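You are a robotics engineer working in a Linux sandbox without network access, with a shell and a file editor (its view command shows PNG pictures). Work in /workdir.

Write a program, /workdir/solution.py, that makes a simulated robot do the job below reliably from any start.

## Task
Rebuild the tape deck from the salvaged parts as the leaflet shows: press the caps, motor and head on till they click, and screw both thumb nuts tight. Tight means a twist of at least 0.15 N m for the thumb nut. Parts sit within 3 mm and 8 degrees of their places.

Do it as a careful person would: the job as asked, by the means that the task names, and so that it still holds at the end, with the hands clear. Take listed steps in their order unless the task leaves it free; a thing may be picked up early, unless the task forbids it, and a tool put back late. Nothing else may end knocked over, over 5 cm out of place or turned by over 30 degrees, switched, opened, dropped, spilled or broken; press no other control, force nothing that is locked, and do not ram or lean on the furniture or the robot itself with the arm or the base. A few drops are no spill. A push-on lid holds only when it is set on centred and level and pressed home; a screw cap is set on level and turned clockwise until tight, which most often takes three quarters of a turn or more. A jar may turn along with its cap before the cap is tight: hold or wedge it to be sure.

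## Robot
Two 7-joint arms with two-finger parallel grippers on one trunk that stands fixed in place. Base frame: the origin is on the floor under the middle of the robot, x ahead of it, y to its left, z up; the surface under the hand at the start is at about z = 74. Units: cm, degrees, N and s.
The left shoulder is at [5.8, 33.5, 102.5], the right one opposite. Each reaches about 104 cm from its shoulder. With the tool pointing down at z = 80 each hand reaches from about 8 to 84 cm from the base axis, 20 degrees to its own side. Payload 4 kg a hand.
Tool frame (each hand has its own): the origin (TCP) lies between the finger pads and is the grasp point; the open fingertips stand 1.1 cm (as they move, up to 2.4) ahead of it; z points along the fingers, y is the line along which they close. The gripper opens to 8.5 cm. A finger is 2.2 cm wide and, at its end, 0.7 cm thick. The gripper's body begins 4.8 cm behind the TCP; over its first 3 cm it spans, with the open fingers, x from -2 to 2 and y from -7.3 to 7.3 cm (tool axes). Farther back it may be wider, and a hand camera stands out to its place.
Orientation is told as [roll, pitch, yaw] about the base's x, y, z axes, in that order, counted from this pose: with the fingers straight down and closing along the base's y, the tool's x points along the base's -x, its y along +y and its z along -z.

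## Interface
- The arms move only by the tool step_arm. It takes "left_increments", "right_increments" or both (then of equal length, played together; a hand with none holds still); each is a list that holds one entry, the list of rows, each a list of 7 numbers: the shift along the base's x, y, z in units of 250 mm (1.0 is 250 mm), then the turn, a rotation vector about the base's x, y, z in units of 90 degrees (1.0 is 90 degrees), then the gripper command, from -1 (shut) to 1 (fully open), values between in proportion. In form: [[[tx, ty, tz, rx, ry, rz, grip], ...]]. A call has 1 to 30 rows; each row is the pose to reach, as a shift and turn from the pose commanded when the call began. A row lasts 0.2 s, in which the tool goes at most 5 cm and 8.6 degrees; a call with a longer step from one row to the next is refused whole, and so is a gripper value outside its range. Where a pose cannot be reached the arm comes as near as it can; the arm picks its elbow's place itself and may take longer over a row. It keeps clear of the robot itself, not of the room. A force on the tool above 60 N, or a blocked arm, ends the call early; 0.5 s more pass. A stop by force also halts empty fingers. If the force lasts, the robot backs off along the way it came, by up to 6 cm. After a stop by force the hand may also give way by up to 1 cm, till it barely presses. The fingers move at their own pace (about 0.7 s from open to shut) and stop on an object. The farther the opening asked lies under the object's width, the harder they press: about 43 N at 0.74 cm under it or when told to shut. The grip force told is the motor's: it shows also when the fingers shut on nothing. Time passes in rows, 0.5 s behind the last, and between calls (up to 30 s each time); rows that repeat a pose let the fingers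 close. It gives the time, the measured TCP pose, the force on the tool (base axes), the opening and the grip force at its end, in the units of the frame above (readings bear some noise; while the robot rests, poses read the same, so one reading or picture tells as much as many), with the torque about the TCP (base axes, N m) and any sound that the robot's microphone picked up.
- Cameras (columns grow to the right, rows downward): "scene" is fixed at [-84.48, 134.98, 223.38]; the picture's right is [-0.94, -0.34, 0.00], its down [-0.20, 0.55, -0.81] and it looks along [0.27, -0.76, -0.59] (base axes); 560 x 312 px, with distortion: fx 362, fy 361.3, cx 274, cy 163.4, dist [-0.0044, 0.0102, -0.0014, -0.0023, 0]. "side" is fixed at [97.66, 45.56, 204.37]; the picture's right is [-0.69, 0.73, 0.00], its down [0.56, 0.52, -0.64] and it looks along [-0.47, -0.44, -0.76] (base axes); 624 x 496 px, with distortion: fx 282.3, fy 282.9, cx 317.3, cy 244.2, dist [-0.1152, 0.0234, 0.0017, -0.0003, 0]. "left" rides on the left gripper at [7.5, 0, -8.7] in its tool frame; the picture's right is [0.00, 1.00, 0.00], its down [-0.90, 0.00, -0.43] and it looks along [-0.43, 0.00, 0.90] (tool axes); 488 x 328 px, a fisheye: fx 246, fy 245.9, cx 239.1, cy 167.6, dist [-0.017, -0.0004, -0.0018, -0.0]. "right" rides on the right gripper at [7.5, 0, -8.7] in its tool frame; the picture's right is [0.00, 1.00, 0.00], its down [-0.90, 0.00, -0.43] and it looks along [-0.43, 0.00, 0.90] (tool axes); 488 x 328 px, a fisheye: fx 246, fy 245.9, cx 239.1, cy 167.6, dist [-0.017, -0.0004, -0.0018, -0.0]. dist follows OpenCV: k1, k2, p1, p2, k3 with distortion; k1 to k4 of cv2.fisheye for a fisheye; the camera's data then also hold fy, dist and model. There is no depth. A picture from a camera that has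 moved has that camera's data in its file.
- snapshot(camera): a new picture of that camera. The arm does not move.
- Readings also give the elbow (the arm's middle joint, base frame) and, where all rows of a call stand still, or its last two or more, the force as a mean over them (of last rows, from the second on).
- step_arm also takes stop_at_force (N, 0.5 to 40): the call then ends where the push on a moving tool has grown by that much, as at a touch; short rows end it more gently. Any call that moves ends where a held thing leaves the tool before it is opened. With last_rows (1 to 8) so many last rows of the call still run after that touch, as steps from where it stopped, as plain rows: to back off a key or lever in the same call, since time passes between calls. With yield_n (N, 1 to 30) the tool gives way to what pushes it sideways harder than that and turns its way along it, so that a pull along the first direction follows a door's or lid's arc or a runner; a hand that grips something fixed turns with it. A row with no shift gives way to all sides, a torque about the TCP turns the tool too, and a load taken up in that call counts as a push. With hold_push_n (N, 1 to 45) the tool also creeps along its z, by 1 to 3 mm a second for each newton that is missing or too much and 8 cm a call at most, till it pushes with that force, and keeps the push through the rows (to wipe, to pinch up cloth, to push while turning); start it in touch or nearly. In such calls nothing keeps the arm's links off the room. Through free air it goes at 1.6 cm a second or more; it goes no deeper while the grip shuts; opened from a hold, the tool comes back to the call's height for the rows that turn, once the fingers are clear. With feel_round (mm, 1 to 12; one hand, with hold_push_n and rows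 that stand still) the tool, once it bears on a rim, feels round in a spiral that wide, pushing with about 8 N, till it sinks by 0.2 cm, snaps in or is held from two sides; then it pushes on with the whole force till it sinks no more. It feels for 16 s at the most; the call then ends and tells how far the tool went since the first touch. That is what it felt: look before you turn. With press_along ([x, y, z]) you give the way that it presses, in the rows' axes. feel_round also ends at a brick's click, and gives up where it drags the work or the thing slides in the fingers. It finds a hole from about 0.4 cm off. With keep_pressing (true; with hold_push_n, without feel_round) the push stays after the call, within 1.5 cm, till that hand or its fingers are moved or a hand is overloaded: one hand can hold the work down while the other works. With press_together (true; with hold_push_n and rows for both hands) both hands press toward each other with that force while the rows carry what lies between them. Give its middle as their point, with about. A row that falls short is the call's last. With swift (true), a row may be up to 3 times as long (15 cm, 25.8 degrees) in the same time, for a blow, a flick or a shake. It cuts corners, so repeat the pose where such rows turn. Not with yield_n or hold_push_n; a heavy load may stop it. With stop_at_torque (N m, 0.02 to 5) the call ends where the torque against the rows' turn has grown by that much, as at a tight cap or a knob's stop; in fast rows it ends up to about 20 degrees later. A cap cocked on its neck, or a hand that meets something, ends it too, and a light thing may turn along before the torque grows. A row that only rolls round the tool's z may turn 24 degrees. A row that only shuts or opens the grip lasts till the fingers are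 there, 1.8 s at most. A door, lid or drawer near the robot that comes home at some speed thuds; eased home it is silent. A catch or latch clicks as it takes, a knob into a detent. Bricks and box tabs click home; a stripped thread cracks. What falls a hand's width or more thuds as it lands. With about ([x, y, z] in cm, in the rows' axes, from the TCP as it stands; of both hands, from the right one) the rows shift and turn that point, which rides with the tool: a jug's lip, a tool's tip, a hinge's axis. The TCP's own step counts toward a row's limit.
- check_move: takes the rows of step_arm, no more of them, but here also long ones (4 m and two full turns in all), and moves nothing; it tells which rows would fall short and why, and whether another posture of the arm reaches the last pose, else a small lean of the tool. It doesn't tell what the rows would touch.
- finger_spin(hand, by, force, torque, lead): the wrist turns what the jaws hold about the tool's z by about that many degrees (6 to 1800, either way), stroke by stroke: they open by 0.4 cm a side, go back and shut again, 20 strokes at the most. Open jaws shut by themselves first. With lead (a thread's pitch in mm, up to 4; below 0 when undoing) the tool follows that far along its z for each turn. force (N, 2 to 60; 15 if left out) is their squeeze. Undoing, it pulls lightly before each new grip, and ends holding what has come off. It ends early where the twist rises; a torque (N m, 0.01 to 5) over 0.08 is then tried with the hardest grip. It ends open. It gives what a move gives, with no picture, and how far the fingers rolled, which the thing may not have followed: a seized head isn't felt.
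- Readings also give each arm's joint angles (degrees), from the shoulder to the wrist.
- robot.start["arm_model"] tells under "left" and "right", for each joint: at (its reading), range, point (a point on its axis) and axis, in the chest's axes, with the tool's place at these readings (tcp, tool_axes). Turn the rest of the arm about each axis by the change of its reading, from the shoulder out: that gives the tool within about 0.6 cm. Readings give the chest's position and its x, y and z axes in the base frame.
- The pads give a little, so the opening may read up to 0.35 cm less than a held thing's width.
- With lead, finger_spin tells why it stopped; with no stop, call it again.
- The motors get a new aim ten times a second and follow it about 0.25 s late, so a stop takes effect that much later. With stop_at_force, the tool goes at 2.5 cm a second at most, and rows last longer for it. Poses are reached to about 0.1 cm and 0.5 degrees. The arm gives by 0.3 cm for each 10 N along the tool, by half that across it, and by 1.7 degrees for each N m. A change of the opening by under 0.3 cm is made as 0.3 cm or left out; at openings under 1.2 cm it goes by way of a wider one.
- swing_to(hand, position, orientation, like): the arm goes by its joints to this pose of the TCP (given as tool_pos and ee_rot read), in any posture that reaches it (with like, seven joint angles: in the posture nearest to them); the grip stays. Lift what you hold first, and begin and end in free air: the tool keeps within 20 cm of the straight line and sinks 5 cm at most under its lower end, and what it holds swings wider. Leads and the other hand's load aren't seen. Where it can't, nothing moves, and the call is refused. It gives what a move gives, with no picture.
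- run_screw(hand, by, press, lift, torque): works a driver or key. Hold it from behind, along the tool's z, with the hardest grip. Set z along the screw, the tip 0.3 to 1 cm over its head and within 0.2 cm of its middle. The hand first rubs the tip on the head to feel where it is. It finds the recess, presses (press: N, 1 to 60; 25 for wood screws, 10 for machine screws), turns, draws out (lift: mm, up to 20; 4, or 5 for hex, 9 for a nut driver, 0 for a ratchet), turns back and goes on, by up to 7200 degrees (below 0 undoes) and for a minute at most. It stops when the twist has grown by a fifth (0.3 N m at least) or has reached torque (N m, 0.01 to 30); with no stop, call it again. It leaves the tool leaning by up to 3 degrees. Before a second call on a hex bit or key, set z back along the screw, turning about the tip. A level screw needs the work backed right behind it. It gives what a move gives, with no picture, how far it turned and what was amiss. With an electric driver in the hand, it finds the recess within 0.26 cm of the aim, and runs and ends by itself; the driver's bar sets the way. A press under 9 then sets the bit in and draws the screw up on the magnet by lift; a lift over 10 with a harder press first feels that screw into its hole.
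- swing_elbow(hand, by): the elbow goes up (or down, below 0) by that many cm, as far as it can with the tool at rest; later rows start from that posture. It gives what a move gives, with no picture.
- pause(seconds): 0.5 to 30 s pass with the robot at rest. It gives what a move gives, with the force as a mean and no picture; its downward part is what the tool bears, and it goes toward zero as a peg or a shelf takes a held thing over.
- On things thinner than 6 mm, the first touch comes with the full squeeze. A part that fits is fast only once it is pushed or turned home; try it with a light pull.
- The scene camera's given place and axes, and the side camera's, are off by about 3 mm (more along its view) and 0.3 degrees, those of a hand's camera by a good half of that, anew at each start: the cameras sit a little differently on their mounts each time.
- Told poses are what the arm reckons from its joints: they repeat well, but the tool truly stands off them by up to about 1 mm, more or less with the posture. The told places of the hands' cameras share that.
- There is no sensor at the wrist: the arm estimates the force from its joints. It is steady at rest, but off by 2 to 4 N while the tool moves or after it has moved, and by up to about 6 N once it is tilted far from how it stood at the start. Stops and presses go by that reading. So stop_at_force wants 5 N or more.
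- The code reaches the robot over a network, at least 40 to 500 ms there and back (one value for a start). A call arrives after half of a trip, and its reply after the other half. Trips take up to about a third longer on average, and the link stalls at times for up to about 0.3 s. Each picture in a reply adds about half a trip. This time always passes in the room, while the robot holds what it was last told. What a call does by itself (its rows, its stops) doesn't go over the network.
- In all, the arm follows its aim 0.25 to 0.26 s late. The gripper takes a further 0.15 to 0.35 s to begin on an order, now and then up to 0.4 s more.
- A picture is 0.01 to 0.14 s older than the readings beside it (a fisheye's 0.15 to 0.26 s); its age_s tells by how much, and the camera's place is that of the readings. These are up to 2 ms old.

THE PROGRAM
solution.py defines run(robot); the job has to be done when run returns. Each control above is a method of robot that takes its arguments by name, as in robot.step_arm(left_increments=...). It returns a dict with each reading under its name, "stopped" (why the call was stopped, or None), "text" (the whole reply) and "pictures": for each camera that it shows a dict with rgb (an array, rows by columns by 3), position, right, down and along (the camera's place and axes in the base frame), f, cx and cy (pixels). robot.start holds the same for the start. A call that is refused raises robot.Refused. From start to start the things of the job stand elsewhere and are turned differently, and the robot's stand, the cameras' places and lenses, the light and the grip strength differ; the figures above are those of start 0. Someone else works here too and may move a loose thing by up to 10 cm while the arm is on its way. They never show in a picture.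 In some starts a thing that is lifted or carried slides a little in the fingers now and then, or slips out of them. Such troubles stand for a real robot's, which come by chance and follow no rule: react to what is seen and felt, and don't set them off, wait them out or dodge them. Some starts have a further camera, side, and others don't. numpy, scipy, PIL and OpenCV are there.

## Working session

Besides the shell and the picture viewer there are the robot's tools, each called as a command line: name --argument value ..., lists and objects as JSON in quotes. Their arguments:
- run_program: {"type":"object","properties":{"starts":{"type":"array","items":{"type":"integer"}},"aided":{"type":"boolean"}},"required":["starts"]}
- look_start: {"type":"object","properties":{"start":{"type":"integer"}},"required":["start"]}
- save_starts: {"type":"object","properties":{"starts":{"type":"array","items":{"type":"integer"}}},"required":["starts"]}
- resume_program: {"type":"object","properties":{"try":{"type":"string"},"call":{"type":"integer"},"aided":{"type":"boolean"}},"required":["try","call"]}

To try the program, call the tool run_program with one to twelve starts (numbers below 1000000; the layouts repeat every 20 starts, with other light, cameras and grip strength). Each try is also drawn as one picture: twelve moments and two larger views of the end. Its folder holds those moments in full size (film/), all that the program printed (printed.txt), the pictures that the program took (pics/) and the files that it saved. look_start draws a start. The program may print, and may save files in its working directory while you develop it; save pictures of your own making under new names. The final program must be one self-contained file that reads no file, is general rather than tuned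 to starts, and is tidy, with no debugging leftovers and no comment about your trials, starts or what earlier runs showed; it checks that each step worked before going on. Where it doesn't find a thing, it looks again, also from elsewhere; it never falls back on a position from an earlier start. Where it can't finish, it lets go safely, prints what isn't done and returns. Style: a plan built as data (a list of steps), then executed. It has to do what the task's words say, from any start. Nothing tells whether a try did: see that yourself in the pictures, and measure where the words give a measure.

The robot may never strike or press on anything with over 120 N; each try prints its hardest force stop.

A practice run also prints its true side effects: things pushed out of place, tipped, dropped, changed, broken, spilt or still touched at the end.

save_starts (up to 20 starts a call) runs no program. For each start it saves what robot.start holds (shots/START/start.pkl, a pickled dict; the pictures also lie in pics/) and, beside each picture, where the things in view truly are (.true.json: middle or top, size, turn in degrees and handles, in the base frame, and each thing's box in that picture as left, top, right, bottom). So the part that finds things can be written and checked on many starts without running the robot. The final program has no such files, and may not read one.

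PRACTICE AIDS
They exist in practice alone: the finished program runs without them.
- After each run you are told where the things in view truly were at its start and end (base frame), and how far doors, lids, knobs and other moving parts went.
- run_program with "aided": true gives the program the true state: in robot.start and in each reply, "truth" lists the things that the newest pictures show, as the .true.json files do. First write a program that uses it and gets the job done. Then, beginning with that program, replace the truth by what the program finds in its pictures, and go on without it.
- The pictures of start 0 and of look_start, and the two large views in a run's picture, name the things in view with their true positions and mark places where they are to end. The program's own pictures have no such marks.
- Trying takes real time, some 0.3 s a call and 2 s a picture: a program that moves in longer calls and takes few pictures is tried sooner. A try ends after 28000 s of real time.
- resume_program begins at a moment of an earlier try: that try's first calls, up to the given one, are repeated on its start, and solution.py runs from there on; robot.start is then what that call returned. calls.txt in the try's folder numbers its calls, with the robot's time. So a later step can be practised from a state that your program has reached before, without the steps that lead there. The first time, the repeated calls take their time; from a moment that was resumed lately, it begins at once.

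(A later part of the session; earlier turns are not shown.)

View /workdir/tmp/v.png

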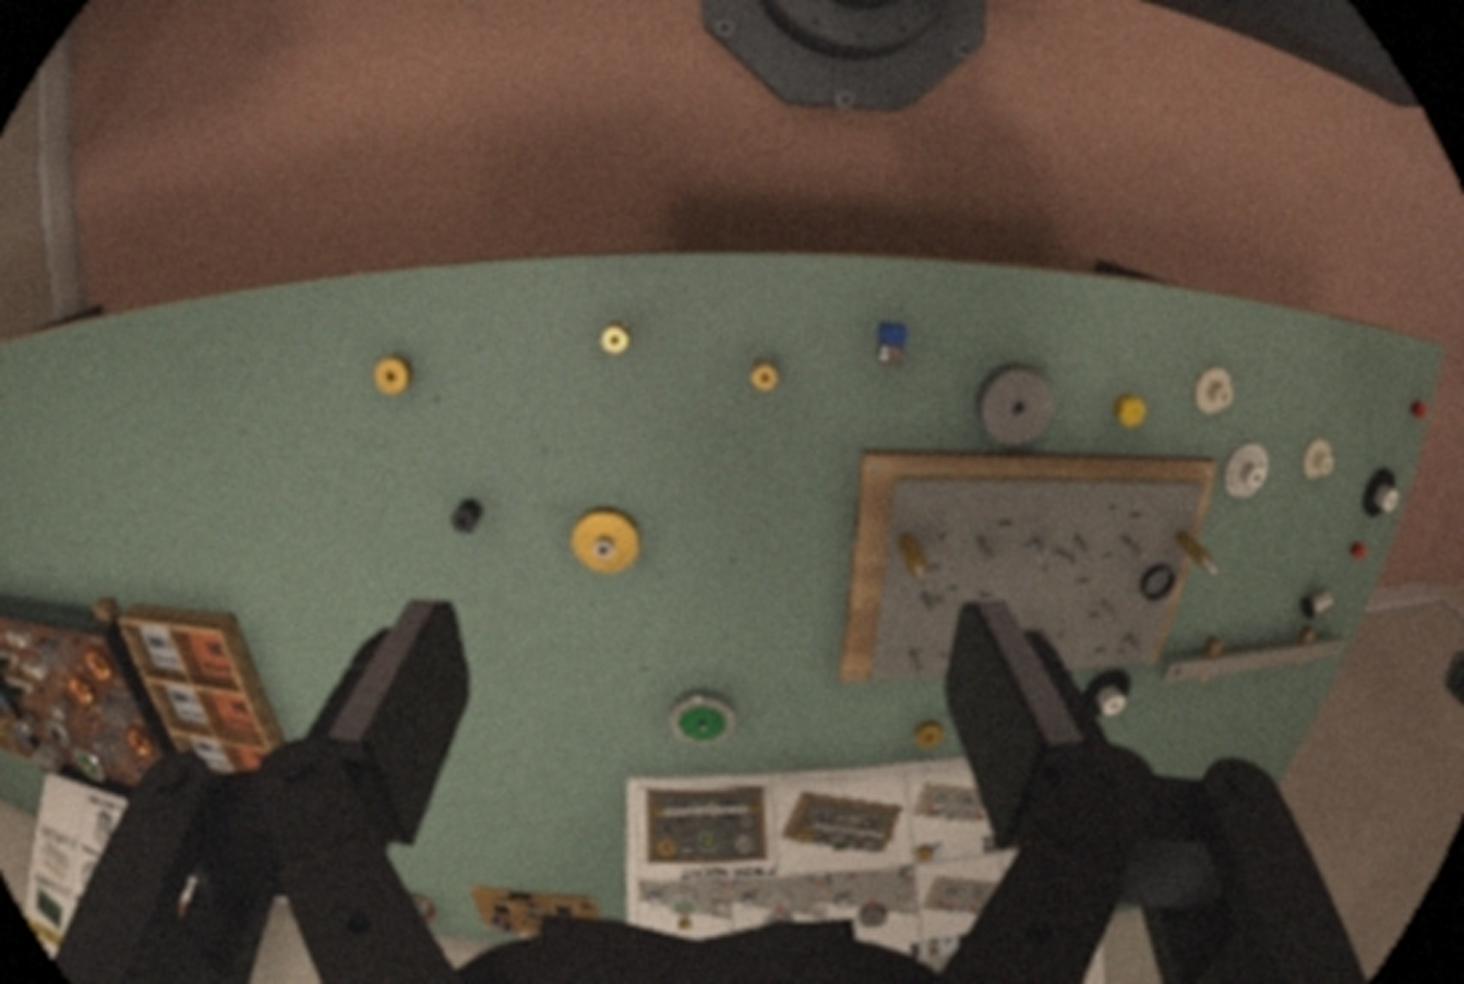

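```bash
cd /workdir; cat > tmp/base.py <<'E'
import numpy as np, cv2, time
from scipy.spatial.transform import Rotation as Rot
R0=np.diag([-1.,1.,-1.])
def rpy(a): return Rot.from_euler('xyz',a,degrees=True).as_matrix()@R0
class H:
    def __init__(s,robot):
        s.r=robot; s.last=robot.start; s.grip={'left':1.,'right':1.}
    def pose(s,h): return np.array(s.last[h+'_tool_pos'],float), rpy(s.last[h+'_ee_rot'])
    def move(s,h,p,R=None,grip=None,step=4.5,ang=8,**kw):
        p0,Ra=s.pose(h); p=np.array(p,float)
        if R is None: R=Ra
        if grip is not None: s.grip[h]=grip
        rv=Rot.from_matrix(R@Ra.T).as_rotvec(degrees=True)
        n=int(max(1,np.ceil(np.linalg.norm(p-p0)/step),np.ceil(np.linalg.norm(rv)/ang)))
        if n>30:
            s.move(h,(p+p0)/2,Rot.from_rotvec(rv/2,degrees=True).as_matrix()@Ra,step=step,ang=ang,**kw); return s.move(h,p,R,step=step,ang=ang,**kw)
        rows=[list((p-p0)*k/n/25)+list(rv*k/n/90)+[s.grip[h]] for k in range(1,n+1)]
        s.last=s.r.step_arm(**{h+'_increments':[[[float(x) for x in r] for r in rows]]},**kw)
        return s.last
E
cat tmp/base.py > solution.py; cat >> solution.py <<'E'
def run(robot):
    print([a for a in dir(robot) if not a.startswith('_')])
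    print(robot.start.keys())
    print(robot.start.get('truth'))
    h=H(robot)
    r=h.move('left',[45,35,110],rpy([0,0,0]))
    print(r['text'],r.keys(),r['pictures'].keys())
    for p,a in [([62,0,105],[0,-20,0]),([70,0,100],[0,-30,0]),([68,0,92],[0,0,0]),([62,0,90],[0,0,0])]:
        r=h.move('right',p,rpy(a)); print(r['text'])
        r=robot.snapshot(camera='right'); print(r['text'],r.keys())
E
```

```text
(no output)
```

run_program --starts '[0]' --aided true

```text
start 0: the program ran to its end; ended at 10 s after 9 calls; force stops 0; side effects: none; picture: runs/003_start0/film.png
truly, at the start (base frame, cm): reel table middle [75.7, 16.1, 75.1], turned -100.0 degrees; idler gear middle [46.5, 18.4, 75.0], turned -99.0 degrees; guide roller middle [46.6, -17.0, 75.2], turned 2.0 degrees; reel table middle [55.1, 45.6, 75.1], turned 100.0 degrees; idler gear middle [51.8, 33.3, 75.0], turned 48.0 degrees; guide roller middle [44.1, -26.2, 75.2], turned 83.0 degrees; cam gear middle [53.1, 24.2, 75.0], turned 92.0 degrees; capstan flywheel middle [59.0, -27.9, 75.1], turned -60.0 degrees; pinch roller middle [56.9, -38.0, 75.0], turned -31.0 degrees; lower drum middle [48.4, 0.5, 74.9], turned 85.0 degrees; upper drum middle [75.8, -21.1, 74.8], turned -11.0 degrees; cross brace middle [72.5, 34.0, 75.8], turned -90.0 degrees; loading motor middle [66.7, 40.2, 75.2], turned 113.0 degrees; audio head middle [44.6, -8.7, 74.8], turned -3.0 degrees; drum cap middle [48.4, 10.2, 74.7], turned -37.0 degrees; reel cap middle [45.9, 48.2, 74.6], turned -59.0 degrees
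truly, at the end (base frame, cm): reel table middle [75.7, 16.1, 75.1], turned -100.0 degrees; idler gear middle [46.5, 18.4, 75.0], turned -99.0 degrees; guide roller middle [46.6, -17.0, 75.2], turned 2.0 degrees; reel table middle [55.1, 45.6, 75.1], turned 100.0 degrees; idler gear middle [51.8, 33.3, 75.0], turned 48.0 degrees; guide roller middle [44.1, -26.2, 75.2], turned 83.0 degrees; cam gear middle [53.1, 24.2, 75.0], turned 92.0 degrees; capstan flywheel middle [59.0, -27.9, 75.1], turned -60.0 degrees; pinch roller middle [56.9, -38.0, 75.0], turned -31.0 degrees; lower drum middle [48.4, 0.5, 74.9], turned 85.0 degrees; upper drum middle [75.8, -21.1, 74.8], turned -11.0 degrees; cross brace middle [72.5, 34.0, 75.8], turned -90.0 degrees; loading motor middle [66.7, 40.2, 75.2], turned 113.0 degrees; audio head middle [44.6, -8.7, 74.8], turned -3.0 degrees; drum cap middle [48.4, 10.2, 74.7], turned -37.0 degrees; reel cap middle [45.9, 48.2, 74.6], turned -59.0 degrees
osition: [-0.0, -0.02, 102.47]
chest axes: [[1.0, 0.0, 0.0], [0.0, 1.0, 0.0], [0.0, 0.0, 1.0]]
taken dict_keys(['stopped', 'text', 'taken', 'truth', 'pictures'])
t: 5.5
left_tool_pos: [44.98, 34.99, 110.0]
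left_ee_rot: [0.0, -0.1, 0.0]
left_force: [0.5, -0.9, -2.3]
left_moment: [0.21, 0.0, 0.02]
left_width: 8.53
left_grip_force: 0.0
left_joint angles: [-49.5, 22.1, -68.2, 83.3, 20.5, 88.2, 162.1]
left_elbow: [15.2, 45.23, 141.7]
right_tool_pos: [70.0, 0.09, 99.93]
right_ee_rot: [-0.2, -30.1, -0.2]
right_force: [-0.2, 2.1, 0.3]
right_moment: [-0.18, -0.02, 0.01]
right_width: 8.53
right_grip_force: 0.1
right_joint angles: [17.1, 47.8, -40.8, 59.8, 55.4, 64.6, 120.1]
right_elbow: [35.69, -24.61, 131.09]
right joints allow a turn about the tool's z of: [350.0, -60.0]
chest position: [-0.0, -0.02, 102.47]
chest axes: [[1.0, 0.0, 0.0], [0.0, 1.0, 0.0], [0.0, 0.0, 1.0]]
taken dict_keys(['stopped', 'text', 'taken', 'truth', 'pictures'])
t: 8.0
left_tool_pos: [44.98, 35.0, 109.99]
left_ee_rot: [0.0, -0.1, 0.0]
left_force: [0.6, -1.0, -2.6]
left_moment: [0.25, -0.14, 0.08]
left_width: 8.53
left_grip_force: 0.1
left_joint angles: [-49.5, 22.1, -68.2, 83.3, 20.5, 88.2, 162.1]
left_elbow: [15.2, 45.23, 141.7]
right_tool_pos: [68.01, -0.0, 92.03]
right_ee_rot: [0.1, -0.1, 0.1]
right_force: [-0.3, 1.6, 0.2]
right_moment: [-0.18, -0.06, 0.07]
right_width: 8.53
right_grip_force: 0.0
right_joint angles: [24.7, 70.9, -44.2, 11.3, 42.1, 100.7, 147.5]
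right_elbow: [42.31, -17.1, 116.62]
right joints allow a turn about the tool's z of: [320.0, -20.0]
chest position: [-0.0, -0.02, 102.47]
chest axes: [[1.0, 0.0, 0.0], [0.0, 1.0, 0.0], [0.0, 0.0, 1.0]]
taken dict_keys(['stopped', 'text', 'taken', 'truth', 'pictures'])
t: 9.5
left_tool_pos: [44.98, 35.0, 109.99]
left_ee_rot: [0.0, -0.1, 0.0]
left_force: [0.8, -3.7, -2.9]
left_moment: [0.6, -0.09, -0.05]
left_width: 8.53
left_grip_force: 0.1
left_joint angles: [-49.5, 22.1, -68.2, 83.3, 20.5, 88.2, 162.1]
left_elbow: [15.2, 45.23, 141.7]
right_tool_pos: [62.04, 0.0, 90.02]
right_ee_rot: [-0.1, 0.0, 0.1]
right_force: [1.2, 1.2, 1.1]
right_moment: [-0.15, 0.19, -0.03]
right_width: 8.53
right_grip_force: 0.0
right_joint angles: [15.8, 61.5, -48.7, 45.4, 41.5, 85.6, 131.8]
right_elbow: [41.6, -23.7, 123.0]
right joints allow a turn about the tool's z of: [330.0, -50.0]
chest position: [-0.0, -0.02, 102.47]
chest axes: [[1.0, 0.0, 0.0], [0.0, 1.0, 0.0], [0.0, 0.0, 1.0]]
taken dict_keys(['stopped', 'text', 'taken', 'truth', 'pictures'])
```

```bash
cd /workdir; ls -R runs/003_start0; cat runs/003_start0/calls.txt; head -c 6000 runs/003_start0/printed.txt
```

```text
runs/003_start0:
calls.txt
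film
film.png
pics
printed.txt
solution.py

runs/003_start0/film:
00_0s.png
01_0s.png
02_0s.png
03_6s.png
04_6s.png
05_6s.png
06_6s.png
07_6s.png
08_6s.png
09_10s.png
10_10s.png
11_10s.png

runs/003_start0/pics:
000_left.json
000_left.png
000_right.json
000_right.png
000_scene.json
000_scene.png
000_side.json
000_side.png
003_right.json
003_right.png
006_right.json
006_right.png
008_right.json
008_right.png
010_right.json
010_right.png
1 1.4 s step_arm
2 4.1 s step_arm
3 4.2 s snapshot
4 5.5 s step_arm
5 5.6 s snapshot
6 8.0 s step_arm
7 8.0 s snapshot
8 9.5 s step_arm
9 9.6 s snapshot
['Refused', 'start']
dict_keys(['stopped', 'text', 't', 'left_tool_pos', 'left_ee_rot', 'left_force', 'left_moment', 'left_width', 'left_grip_force', 'left_joint angles', 'left_elbow', 'right_tool_pos', 'right_ee_rot', 'right_force', 'right_moment', 'right_width', 'right_grip_force', 'right_joint angles', 'right_elbow', 'chest position', 'chest axes', 'truth', 'pictures', 'arm_model'])
[{'name': 'reel table', 'centre': [75.7, 16.1, 75.1], 'size': [5.0, 5.0, 2.2], 'yaw': -100.0, 'tilt': 0, 'foot_top_z': [74.0, 76.2]}, {'name': 'idler gear', 'centre': [46.5, 18.4, 75.0], 'size': [3.4, 3.4, 2.0], 'yaw': -99.0, 'tilt': 0, 'foot_top_z': [74.0, 76.0]}, {'name': 'guide roller', 'centre': [46.6, -17.0, 75.2], 'size': [1.5, 1.5, 2.4], 'yaw': 2.0, 'tilt': 0, 'foot_top_z': [74.0, 76.4]}, {'name': 'reel table', 'centre': [55.1, 45.6, 75.1], 'size': [5.0, 5.0, 2.2], 'yaw': 100.0, 'tilt': 0, 'foot_top_z': [74.0, 76.2]}, {'name': 'idler gear', 'centre': [51.8, 33.3, 75.0], 'size': [3.4, 3.4, 2.0], 'yaw': 48.0, 'tilt': 0, 'foot_top_z': [74.0, 76.0]}, {'name': 'guide roller', 'centre': [44.1, -26.2, 75.2], 'size': [1.5, 1.5, 2.4], 'yaw': 83.0, 'tilt': 0, 'foot_top_z': [74.0, 76.4]}, {'name': 'cam gear', 'centre':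 [53.1, 24.2, 75.0], 'size': [4.6, 4.6, 2.1], 'yaw': 92.0, 'tilt': 0, 'foot_top_z': [74.0, 76.1]}, {'name': 'capstan flywheel', 'centre': [59.0, -27.9, 75.1], 'size': [4.8, 4.8, 2.2], 'yaw': -60.0, 'tilt': 0, 'foot_top_z': [74.0, 76.2]}, {'name': 'pinch roller', 'centre': [56.9, -38.0, 75.0], 'size': [1.9, 1.9, 2.1], 'yaw': -31.0, 'tilt': 0, 'foot_top_z': [74.0, 76.1]}, {'name': 'lower drum', 'centre': [48.4, 0.5, 74.9], 'size': [5.4, 5.4, 1.8], 'yaw': 85.0, 'tilt': 0, 'foot_top_z': [74.0, 75.8]}, {'name': 'upper drum', 'centre': [75.8, -21.1, 74.8], 'size': [5.4, 5.4, 1.6], 'yaw': -11.0, 'tilt': 0, 'foot_top_z': [74.0, 75.6]}, {'name': 'cross brace', 'centre': [72.5, 34.0, 75.8], 'size': [26.0, 2.0, 0.8], 'yaw': -90.0, 'tilt': 0, 'foot_top_z': [75.4, 76.2]}, {'name': 'loading motor', 'centre': [66.7, 40.2, 75.2], 'size': [2.5, 2.5, 3.6], 'yaw': 113.0, 'tilt': 90, 'foot_top_z': [74.0, 76.5]}, {'name': 'audio head', 'centre': [44.6, -8.7, 74.8], 'size': [1.6, 1.6, 2.6], 'yaw': -3.0, 'tilt': 90, 'foot_top_z': [74.0, 75.6]}, {'name': 'drum cap', 'centre': [48.4, 10.2, 74.7], 'size': [2.2, 2.2, 1.4], 'yaw': -37.0, 'tilt': 0, 'foot_top_z': [74.0, 75.4]}, {'name': 'reel cap', 'centre': [45.9, 48.2, 74.6], 'size': [1.6, 1.6, 1.3], 'yaw': -59.0, 'tilt': 0, 'foot_top_z': [74.0, 75.3]}]
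t: 1.4
left_tool_pos: [44.94, 35.0, 110.03]
left_ee_rot: [-0.2, -0.3, -0.1]
left_force: [0.0, -1.5, -3.5]
left_moment: [0.13, -0.1, 0.0]
left_width: 8.53
left_grip_force: 0.0
left_joint angles: [-49.9, 22.0, -68.4, 83.5, 20.3, 87.9, 162.4]
left_elbow: [15.1, 45.2, 141.69]
right_tool_pos: [41.36, -20.07, 111.84]
right_ee_rot: [0.1, -0.1, 0.0]
right_force: [-0.3, 0.8, 0.2]
right_moment: [-0.14, 0.0, -0.01]
right_width: 8.53
right_grip_force: 0.0
right_joint angles: [-26.9, 17.6, -64.3, 82.4, 15.7, 89.6, 143.6]
right_elbow: [16.4, -39.3, 142.8]
left joints allow a turn about the tool's z of: [50.0, -360.0]
chest position: [-0.01, -0.02, 102.47]
chest axes: [[1.0, 0.0, 0.0001], [0.0, 1.0, 0.0], [-0.0001, 0.0, 1.0]] dict_keys(['stopped', 'text', 't', 'left_tool_pos', 'left_ee_rot', 'left_force', 'left_moment', 'left_width', 'left_grip_force', 'left_joint angles', 'left_elbow', 'right_tool_pos', 'right_ee_rot', 'right_force', 'right_moment', 'right_width', 'right_grip_force', 'right_joint angles', 'right_elbow', "left joints allow a turn about the tool's z of", 'chest position', 'chest axes', 'truth', 'pictures']) dict_keys([])
t: 4.1
left_tool_pos: [44.98, 35.0, 109.99]
left_ee_rot: [0.0, -0.1, 0.0]
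left_force: [0.2, -0.5, -2.2]
left_moment: [0.17, -0.11, 0.08]
left_width: 8.53
left_grip_force: 0.0
left_joint angles: [-49.5, 22.1, -68.2, 83.3, 20.5, 88.2, 162.1]
left_elbow: [15.2, 45.23, 141.7]
right_tool_pos: [62.02, -0.14, 105.08]
right_ee_rot: [0.2, -19.9, 0.0]
right_force: [1.1, 2.0, -0.9]
right_moment: [-0.29, 0.08, -0.15]
right_width: 8.53
right_grip_force: 0.0
right_joint angles: [15.9, 42.9, -47.0, 57.2, 46.0, 78.6, 124.7]
right_elbow: [33.4, -26.0, 133.58]
right joints allow a turn about the tool's z of: [330.0, -50.0]
chest position: [-0.0, -0.02, 102.47]
chest axes: [[1.0, 0.0, 0.0], [0.0, 1.0, 0.0], [0.0, 0.0, 1.0]]
taken dict_keys(['stopped', 'text', 'taken', 'truth', 'pictures'])
t: 5.5
left_tool_pos: [44.98, 34.99, 110.0]
left_ee_rot: [0.0, -0.1, 0.0]
left_force: [0.5, -0.9, -2.3]
left_moment: [0.21, 0.0, 0.02]
left_width: 8.53
left_grip_force: 0.0
left_joint angles: [-49.5, 22.1, -68.2, 83.3, 20.5, 88.2, 162.1]
left_elbow: [15.2, 45.23, 141.7]
right_tool_pos: [70.0, 0.09, 99.93]
right_ee_rot: [-0.2, -30.1, -0.2]
right_force: [-0.2, 2.1, 0.3]
right_moment: [-0.18, -0.02, 0.01]
right_width: 8.53
right_grip_force: 0.1
right_joint angles: [17.1, 47.8, -40.8, 59.8, 55.4, 64.6, 120.1]
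right_elbow: [35.69, -24.61, 131.09]
right joints allow a turn about the tool's z of: [350.0, -60.0]
chest position: [-0.0, -0.02, 102.47]
chest axes: [[1.0, 0.0, 0.0], [0.0, 1.0, 0.0], [0.0, 0.0, 1.0]]
taken dict_keys(['stopped', 'text', 'taken', 'truth', 'pictures'])
t: 8.0
left_tool_pos: [44.98, 35.0, 109.99]
left_ee_rot: [0.0, -0.1, 0.0]
left_force: [0.6, -1.0, -2.6]
left_moment: [0.25, -0.14, 0.08]
left_width: 8.53
left_grip_force: 0.1
left_joint angles: [-49.5, 22.1, -68.2, 83.3, 20.5, 88.2, 162.1]
left_elbow: [15.2, 45.23, 141.7]
right_tool_pos: [68.01, -0.0, 92.03]
right_ee_rot: [0.1, -0.1, 0.1]
right_force: [-0.3, 1.6, 0.2]
right_moment: [-0.18, -0.06, 0.07]
right_width: 8.53
right_grip_force: 0.0
right_joint angles: [24.7, 70.9, -44.2, 11.3, 42.1, 100.7, 147.5]
right_elbow: [42.31, -17.1, 116.62]
right joints allow a turn about the tool's z of: [320.0, -20.0]
chest position: [-0.0, -0.02, 102.47]
chest axes: [[1.0, 0.0, 0.0], [0.0, 1.0, 0.0], [0.0, 0.0, 1.0]]
taken dict_keys(['stopped', 'text', 'taken', 'truth', 'pictures'])
t: 
```

View /workdir/runs/003_start0/film.png

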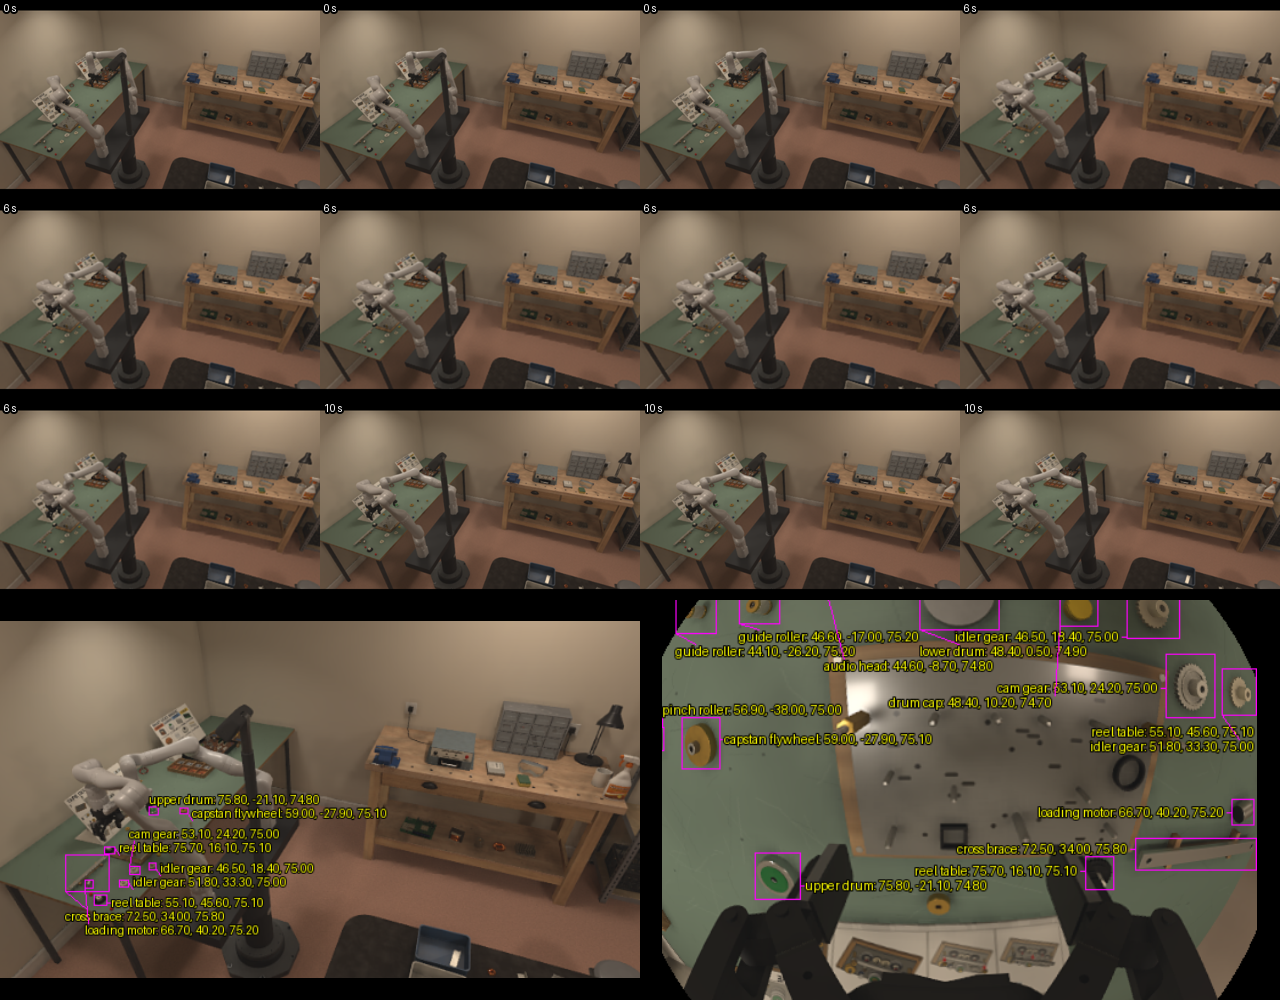

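```bash
cd /workdir; python3 -c "
import cv2,numpy as np
ims=[cv2.rotate(cv2.resize(cv2.imread(f'runs/003_start0/pics/{n}_right.png'),None,fx=2,fy=2,interpolation=cv2.INTER_CUBIC),cv2.ROTATE_180) for n in ['003','006','008','010']]
cv2.imwrite('tmp/v.png',np.vstack([np.hstack(ims[:2]),np.hstack(ims[2:])]))"
```

```text
(no output)
```

View /workdir/tmp/v.png

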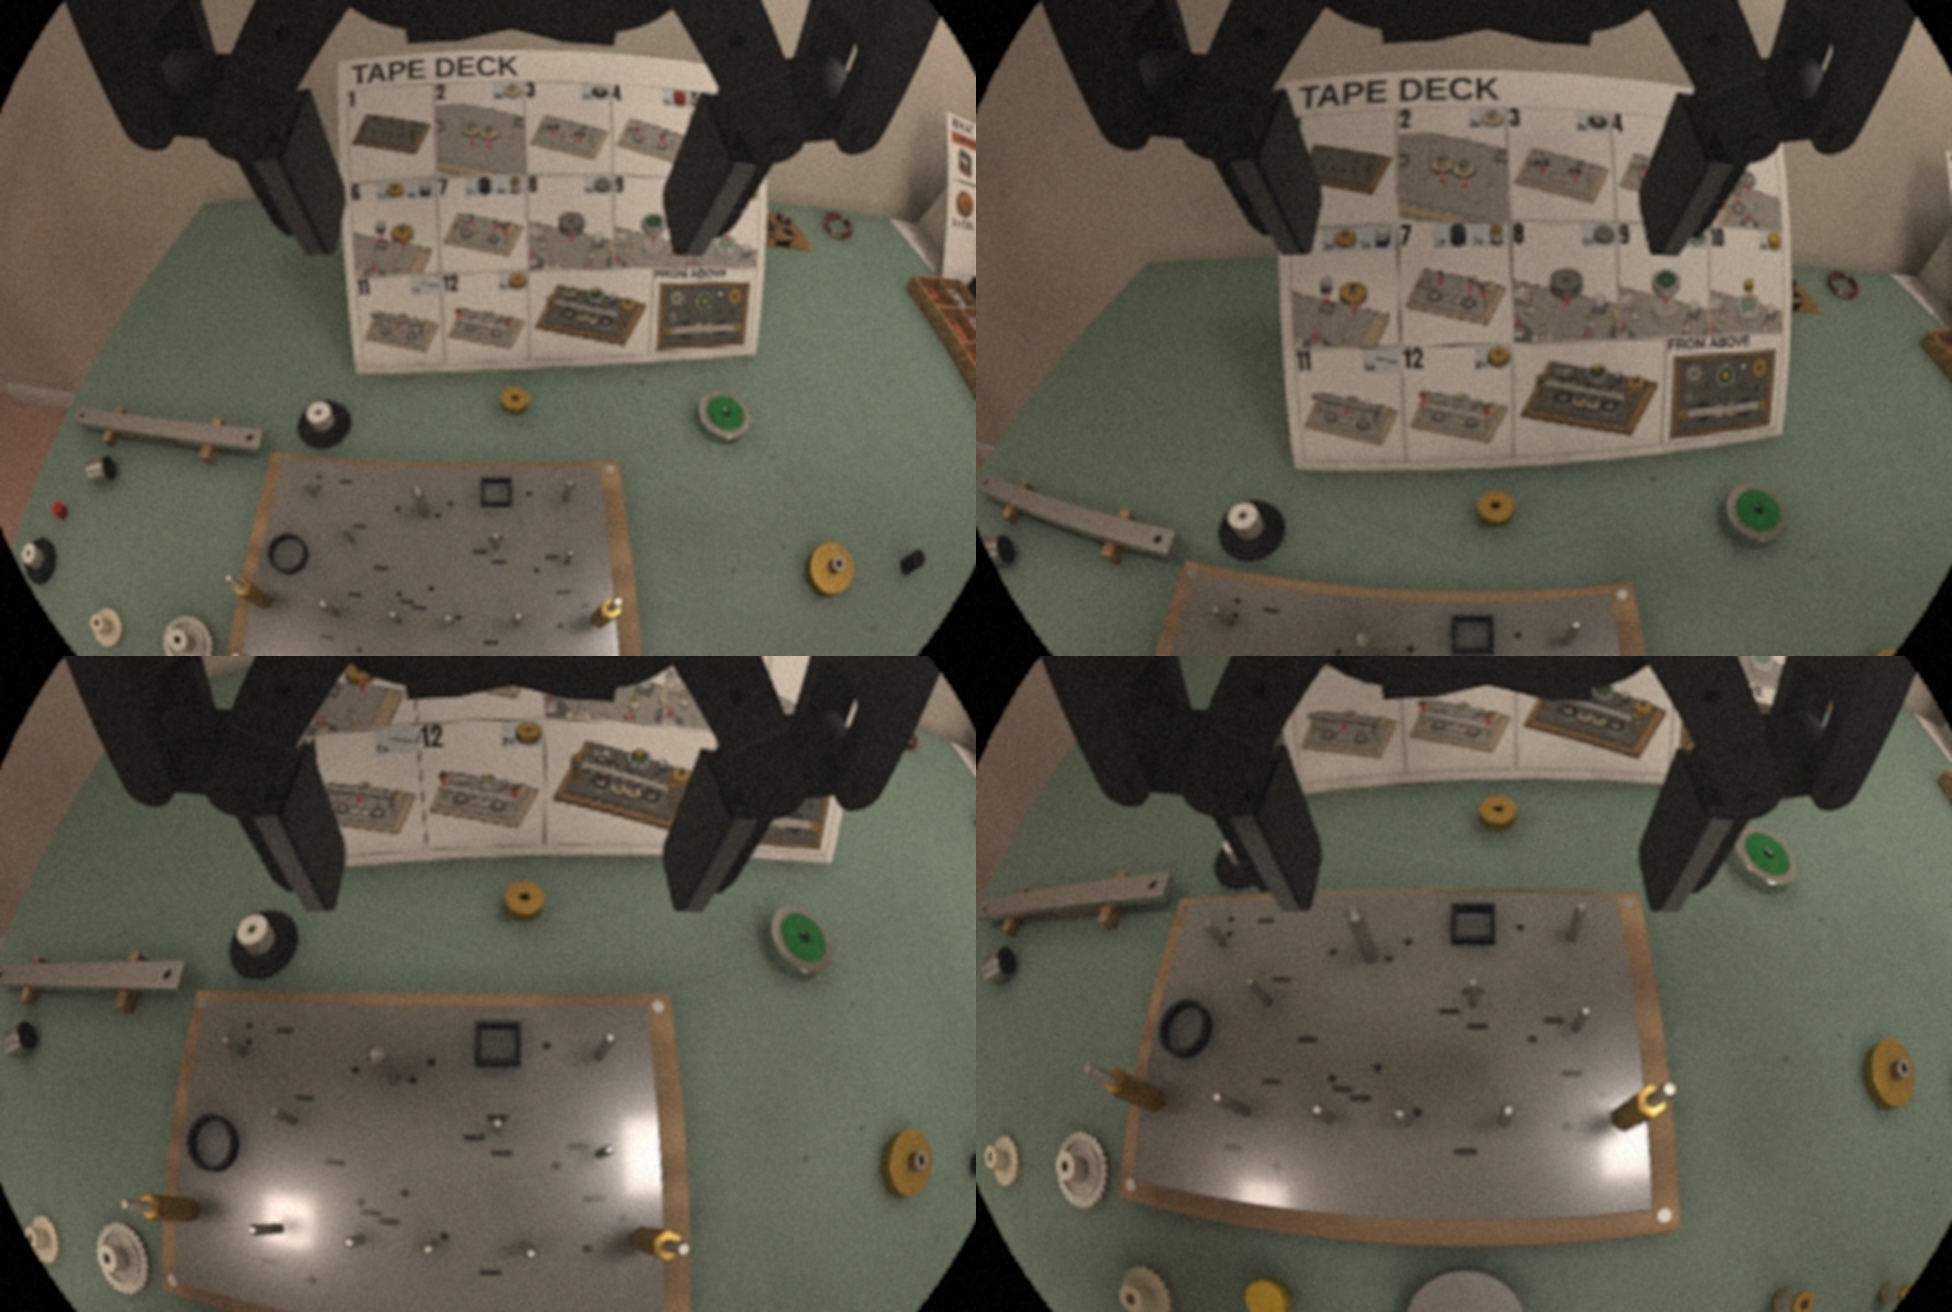

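```bash
cd /workdir; cat > tmp/cam.py <<'E'
import numpy as np, cv2, json
def load(path):
    c=json.load(open(path+'.json')); c['rgb']=cv2.imread(path+'.png')[:,:,::-1].copy()
    for k in ('position','right','down','along','dist'): c[k]=np.array(c[k],float)
    return c
def axes(c): return np.array([c['right'],c['down'],c['along']])
def project(c,P):
    P=np.asarray(P,float); q=(P-c['position'])@axes(c).T
    r=np.hypot(q[...,0],q[...,1]); th=np.arctan2(r,q[...,2]); k=c['dist']; t2=th*th
    td=th*(1+t2*(k[0]+t2*(k[1]+t2*(k[2]+t2*k[3])))); s=td/np.maximum(r,1e-9)
    return np.stack([c['f']*q[...,0]*s+c['cx'],c['fy']*q[...,1]*s+c['cy']],-1)
def ray(c,uv):
    uv=np.asarray(uv,float); x=(uv[...,0]-c['cx'])/c['f']; y=(uv[...,1]-c['cy'])/c['fy']; td=np.hypot(x,y); th=td.copy(); k=c['dist']
    for _ in range(6):
        t2=th*th; th=td/(1+t2*(k[0]+t2*(k[1]+t2*(k[2]+t2*k[3]))))
    s=np.sin(th)/np.maximum(td,1e-9)
    return np.stack([x*s,y*s,np.cos(th)],-1)@axes(c)
def onz(c,uv,z):
    d=ray(c,uv); return c['position']+d*((z-c['position'][2])/d[...,2])[...,None]
def tri(obs):
    A=np.zeros((3,3));b=np.zeros(3)
    for c,uv in obs:
        d=ray(c,uv); M=np.eye(3)-np.outer(d,d); A+=M; b+=M@c['position']
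    return np.linalg.solve(A,b)
E
cd tmp; python3 -c "
from cam import *
a=load('../runs/003_start0/pics/003_right'); b=load('../runs/003_start0/pics/006_right')
f=lambda x,y:(487.5-(x+.5)/2,327.5-(y+.5)/2)
print(onz(a,f(357,374),74),onz(a,f(757,353),74))
print(tri([(a,f(353,66)),(b,f(1301-976,88))]),tri([(a,f(517,58)),(b,f(1497-976,78))]),tri([(a,f(357,374)),(b,f(1297-976,468))]),tri([(a,f(757,353)),(b,f(1782-976,432))]))
"
python3 - <<'E'
import cv2,numpy as np,pickle
for s in range(20):
    d=pickle.load(open(f'/workdir/shots/{s}/start.pkl','rb'))
    o=[]
    for c in ('left','right'):
        p=d['pictures'][c]; g=cv2.cvtColor(p['rgb'],cv2.COLOR_RGB2GRAY).astype(np.float32)
        o.append((p['rgb'].shape[:2],p['f'],round(float(np.percentile(np.abs(cv2.Laplacian(cv2.GaussianBlur(g,(0,0),.7),-1)),99.7)),1),round(float(np.median(np.abs(cv2.Laplacian(g,-1)))),1),int(g.mean())))
    print(s,o,list(d['pictures']),d['chest position'])
E
```

```text
[81.81166278 13.8185441  74.        ] [ 84.14807387 -28.58068357  74.        ]
[96.48475993 13.06203227 99.76665682] [96.23206677 -1.8731489  99.83088889] [83.75372975 14.71746372 71.75565716] [ 85.65717059 -29.87606524  72.39826888]
0 [((328, 488), 246.0, 20.9, 2.0, 79), ((328, 488), 246.0, 25.1, 4.0, 82)] ['scene', 'right', 'left', 'side'] [-0.0, -0.02, 102.47]
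1 [((328, 488), 246.0, 33.7, 5.0, 97), ((328, 488), 246.0, 35.3, 3.0, 98)] ['scene', 'right', 'left', 'side'] [-0.02, 0.01, 102.49]
2 [((328, 488), 246.0, 32.5, 5.0, 80), ((328, 488), 246.0, 35.7, 2.0, 76)] ['scene', 'right', 'left', 'side'] [0.0, -0.02, 102.47]
3 [((328, 488), 246.0, 31.9, 3.0, 76), ((328, 488), 246.0, 48.7, 6.0, 93)] ['scene', 'right', 'left', 'side'] [-0.0, 0.0, 102.48]
4 [((328, 488), 246.0, 33.1, 3.0, 83), ((328, 488), 246.0, 40.0, 4.0, 87)] ['scene', 'right', 'left', 'side'] [-0.0, 0.01, 102.47]
5 [((328, 488), 246.0, 34.0, 5.0, 70), ((328, 488), 246.0, 25.1, 2.0, 80)] ['scene', 'right', 'left', 'side'] [0.01, -0.0, 102.5]
6 [((328, 488), 246.0, 28.4, 2.0, 63), ((328, 488), 246.0, 36.0, 5.0, 73)] ['scene', 'right', 'left', 'side'] [-0.01, 0.02, 102.49]
7 [((328, 488), 246.0, 38.1, 5.0, 80), ((328, 488), 246.0, 23.3, 2.0, 82)] ['scene', 'right', 'left', 'side'] [-0.0, 0.02, 102.48]
8 [((328, 488), 246.0, 31.8, 3.0, 70), ((328, 488), 246.0, 25.0, 4.0, 71)] ['scene', 'right', 'left', 'side'] [-0.01, 0.02, 102.48]
9 [((328, 488), 246.0, 39.2, 3.0, 75), ((328, 488), 246.0, 16.9, 2.0, 69)] ['scene', 'right', 'left', 'side'] [-0.0, -0.02, 102.46]
10 [((328, 488), 246.0, 17.0, 2.0, 72), ((328, 488), 246.0, 31.2, 2.0, 83)] ['scene', 'right', 'left', 'side'] [-0.0, -0.0, 102.48]
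11 [((328, 488), 246.0, 38.8, 5.0, 99), ((328, 488), 246.0, 41.8, 3.0, 98)] ['scene', 'right', 'left', 'side'] [0.0, 0.01, 102.48]
12 [((328, 488), 246.0, 30.8, 2.0, 80), ((328, 488), 246.0, 27.3, 4.0, 82)] ['scene', 'right', 'left', 'side'] [-0.01, -0.0, 102.47]
13 [((328, 488), 246.0, 31.5, 2.0, 103), ((328, 488), 246.0, 19.7, 5.0, 80)] ['scene', 'right', 'left', 'side'] [-0.02, 0.01, 102.48]
14 [((328, 488), 246.0, 23.1, 3.0, 87), ((328, 488), 246.0, 45.3, 3.0, 79)] ['scene', 'right', 'left', 'side'] [0.01, 0.0, 102.47]
15 [((328, 488), 246.0, 47.9, 5.0, 82), ((328, 488), 246.0, 24.5, 4.0, 76)] ['scene', 'right', 'left', 'side'] [-0.01, 0.0, 102.48]
16 [((328, 488), 246.0, 34.5, 2.0, 77), ((328, 488), 246.0, 50.9, 2.0, 89)] ['scene', 'right', 'left', 'side'] [-0.02, 0.01, 102.47]
17 [((328, 488), 246.0, 34.8, 3.0, 89), ((328, 488), 246.0, 30.4, 3.0, 91)] ['scene', 'right', 'left', 'side'] [0.01, 0.0, 102.48]
18 [((328, 488), 246.0, 27.5, 3.0, 74), ((328, 488), 246.0, 24.2, 2.0, 82)] ['scene', 'right', 'left', 'side'] [-0.01, -0.01, 102.5]
19 [((328, 488), 246.0, 39.2, 3.0, 84), ((328, 488), 246.0, 30.3, 3.0, 85)] ['scene', 'right', 'left', 'side'] [-0.01, 0.0, 102.47]
```

```bash
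cd /workdir; python3 -c "
import cv2,numpy as np
def g(s,c): 
    im=cv2.rotate(cv2.imread(f'shots/{s}/pics/000_{c}.png'),cv2.ROTATE_180); cv2.putText(im,f'{s}{c}',(5,320),0,.6,(255,255,255),1); return im
for k in range(2):
    rows=[np.hstack([g(s,c) for s in (10*k+2*i,10*k+2*i+1) for c in ('left','right')]) for i in range(5)]
    cv2.imwrite(f'tmp/v{k}.png',np.vstack(rows))"
```

```text
(no output)
```

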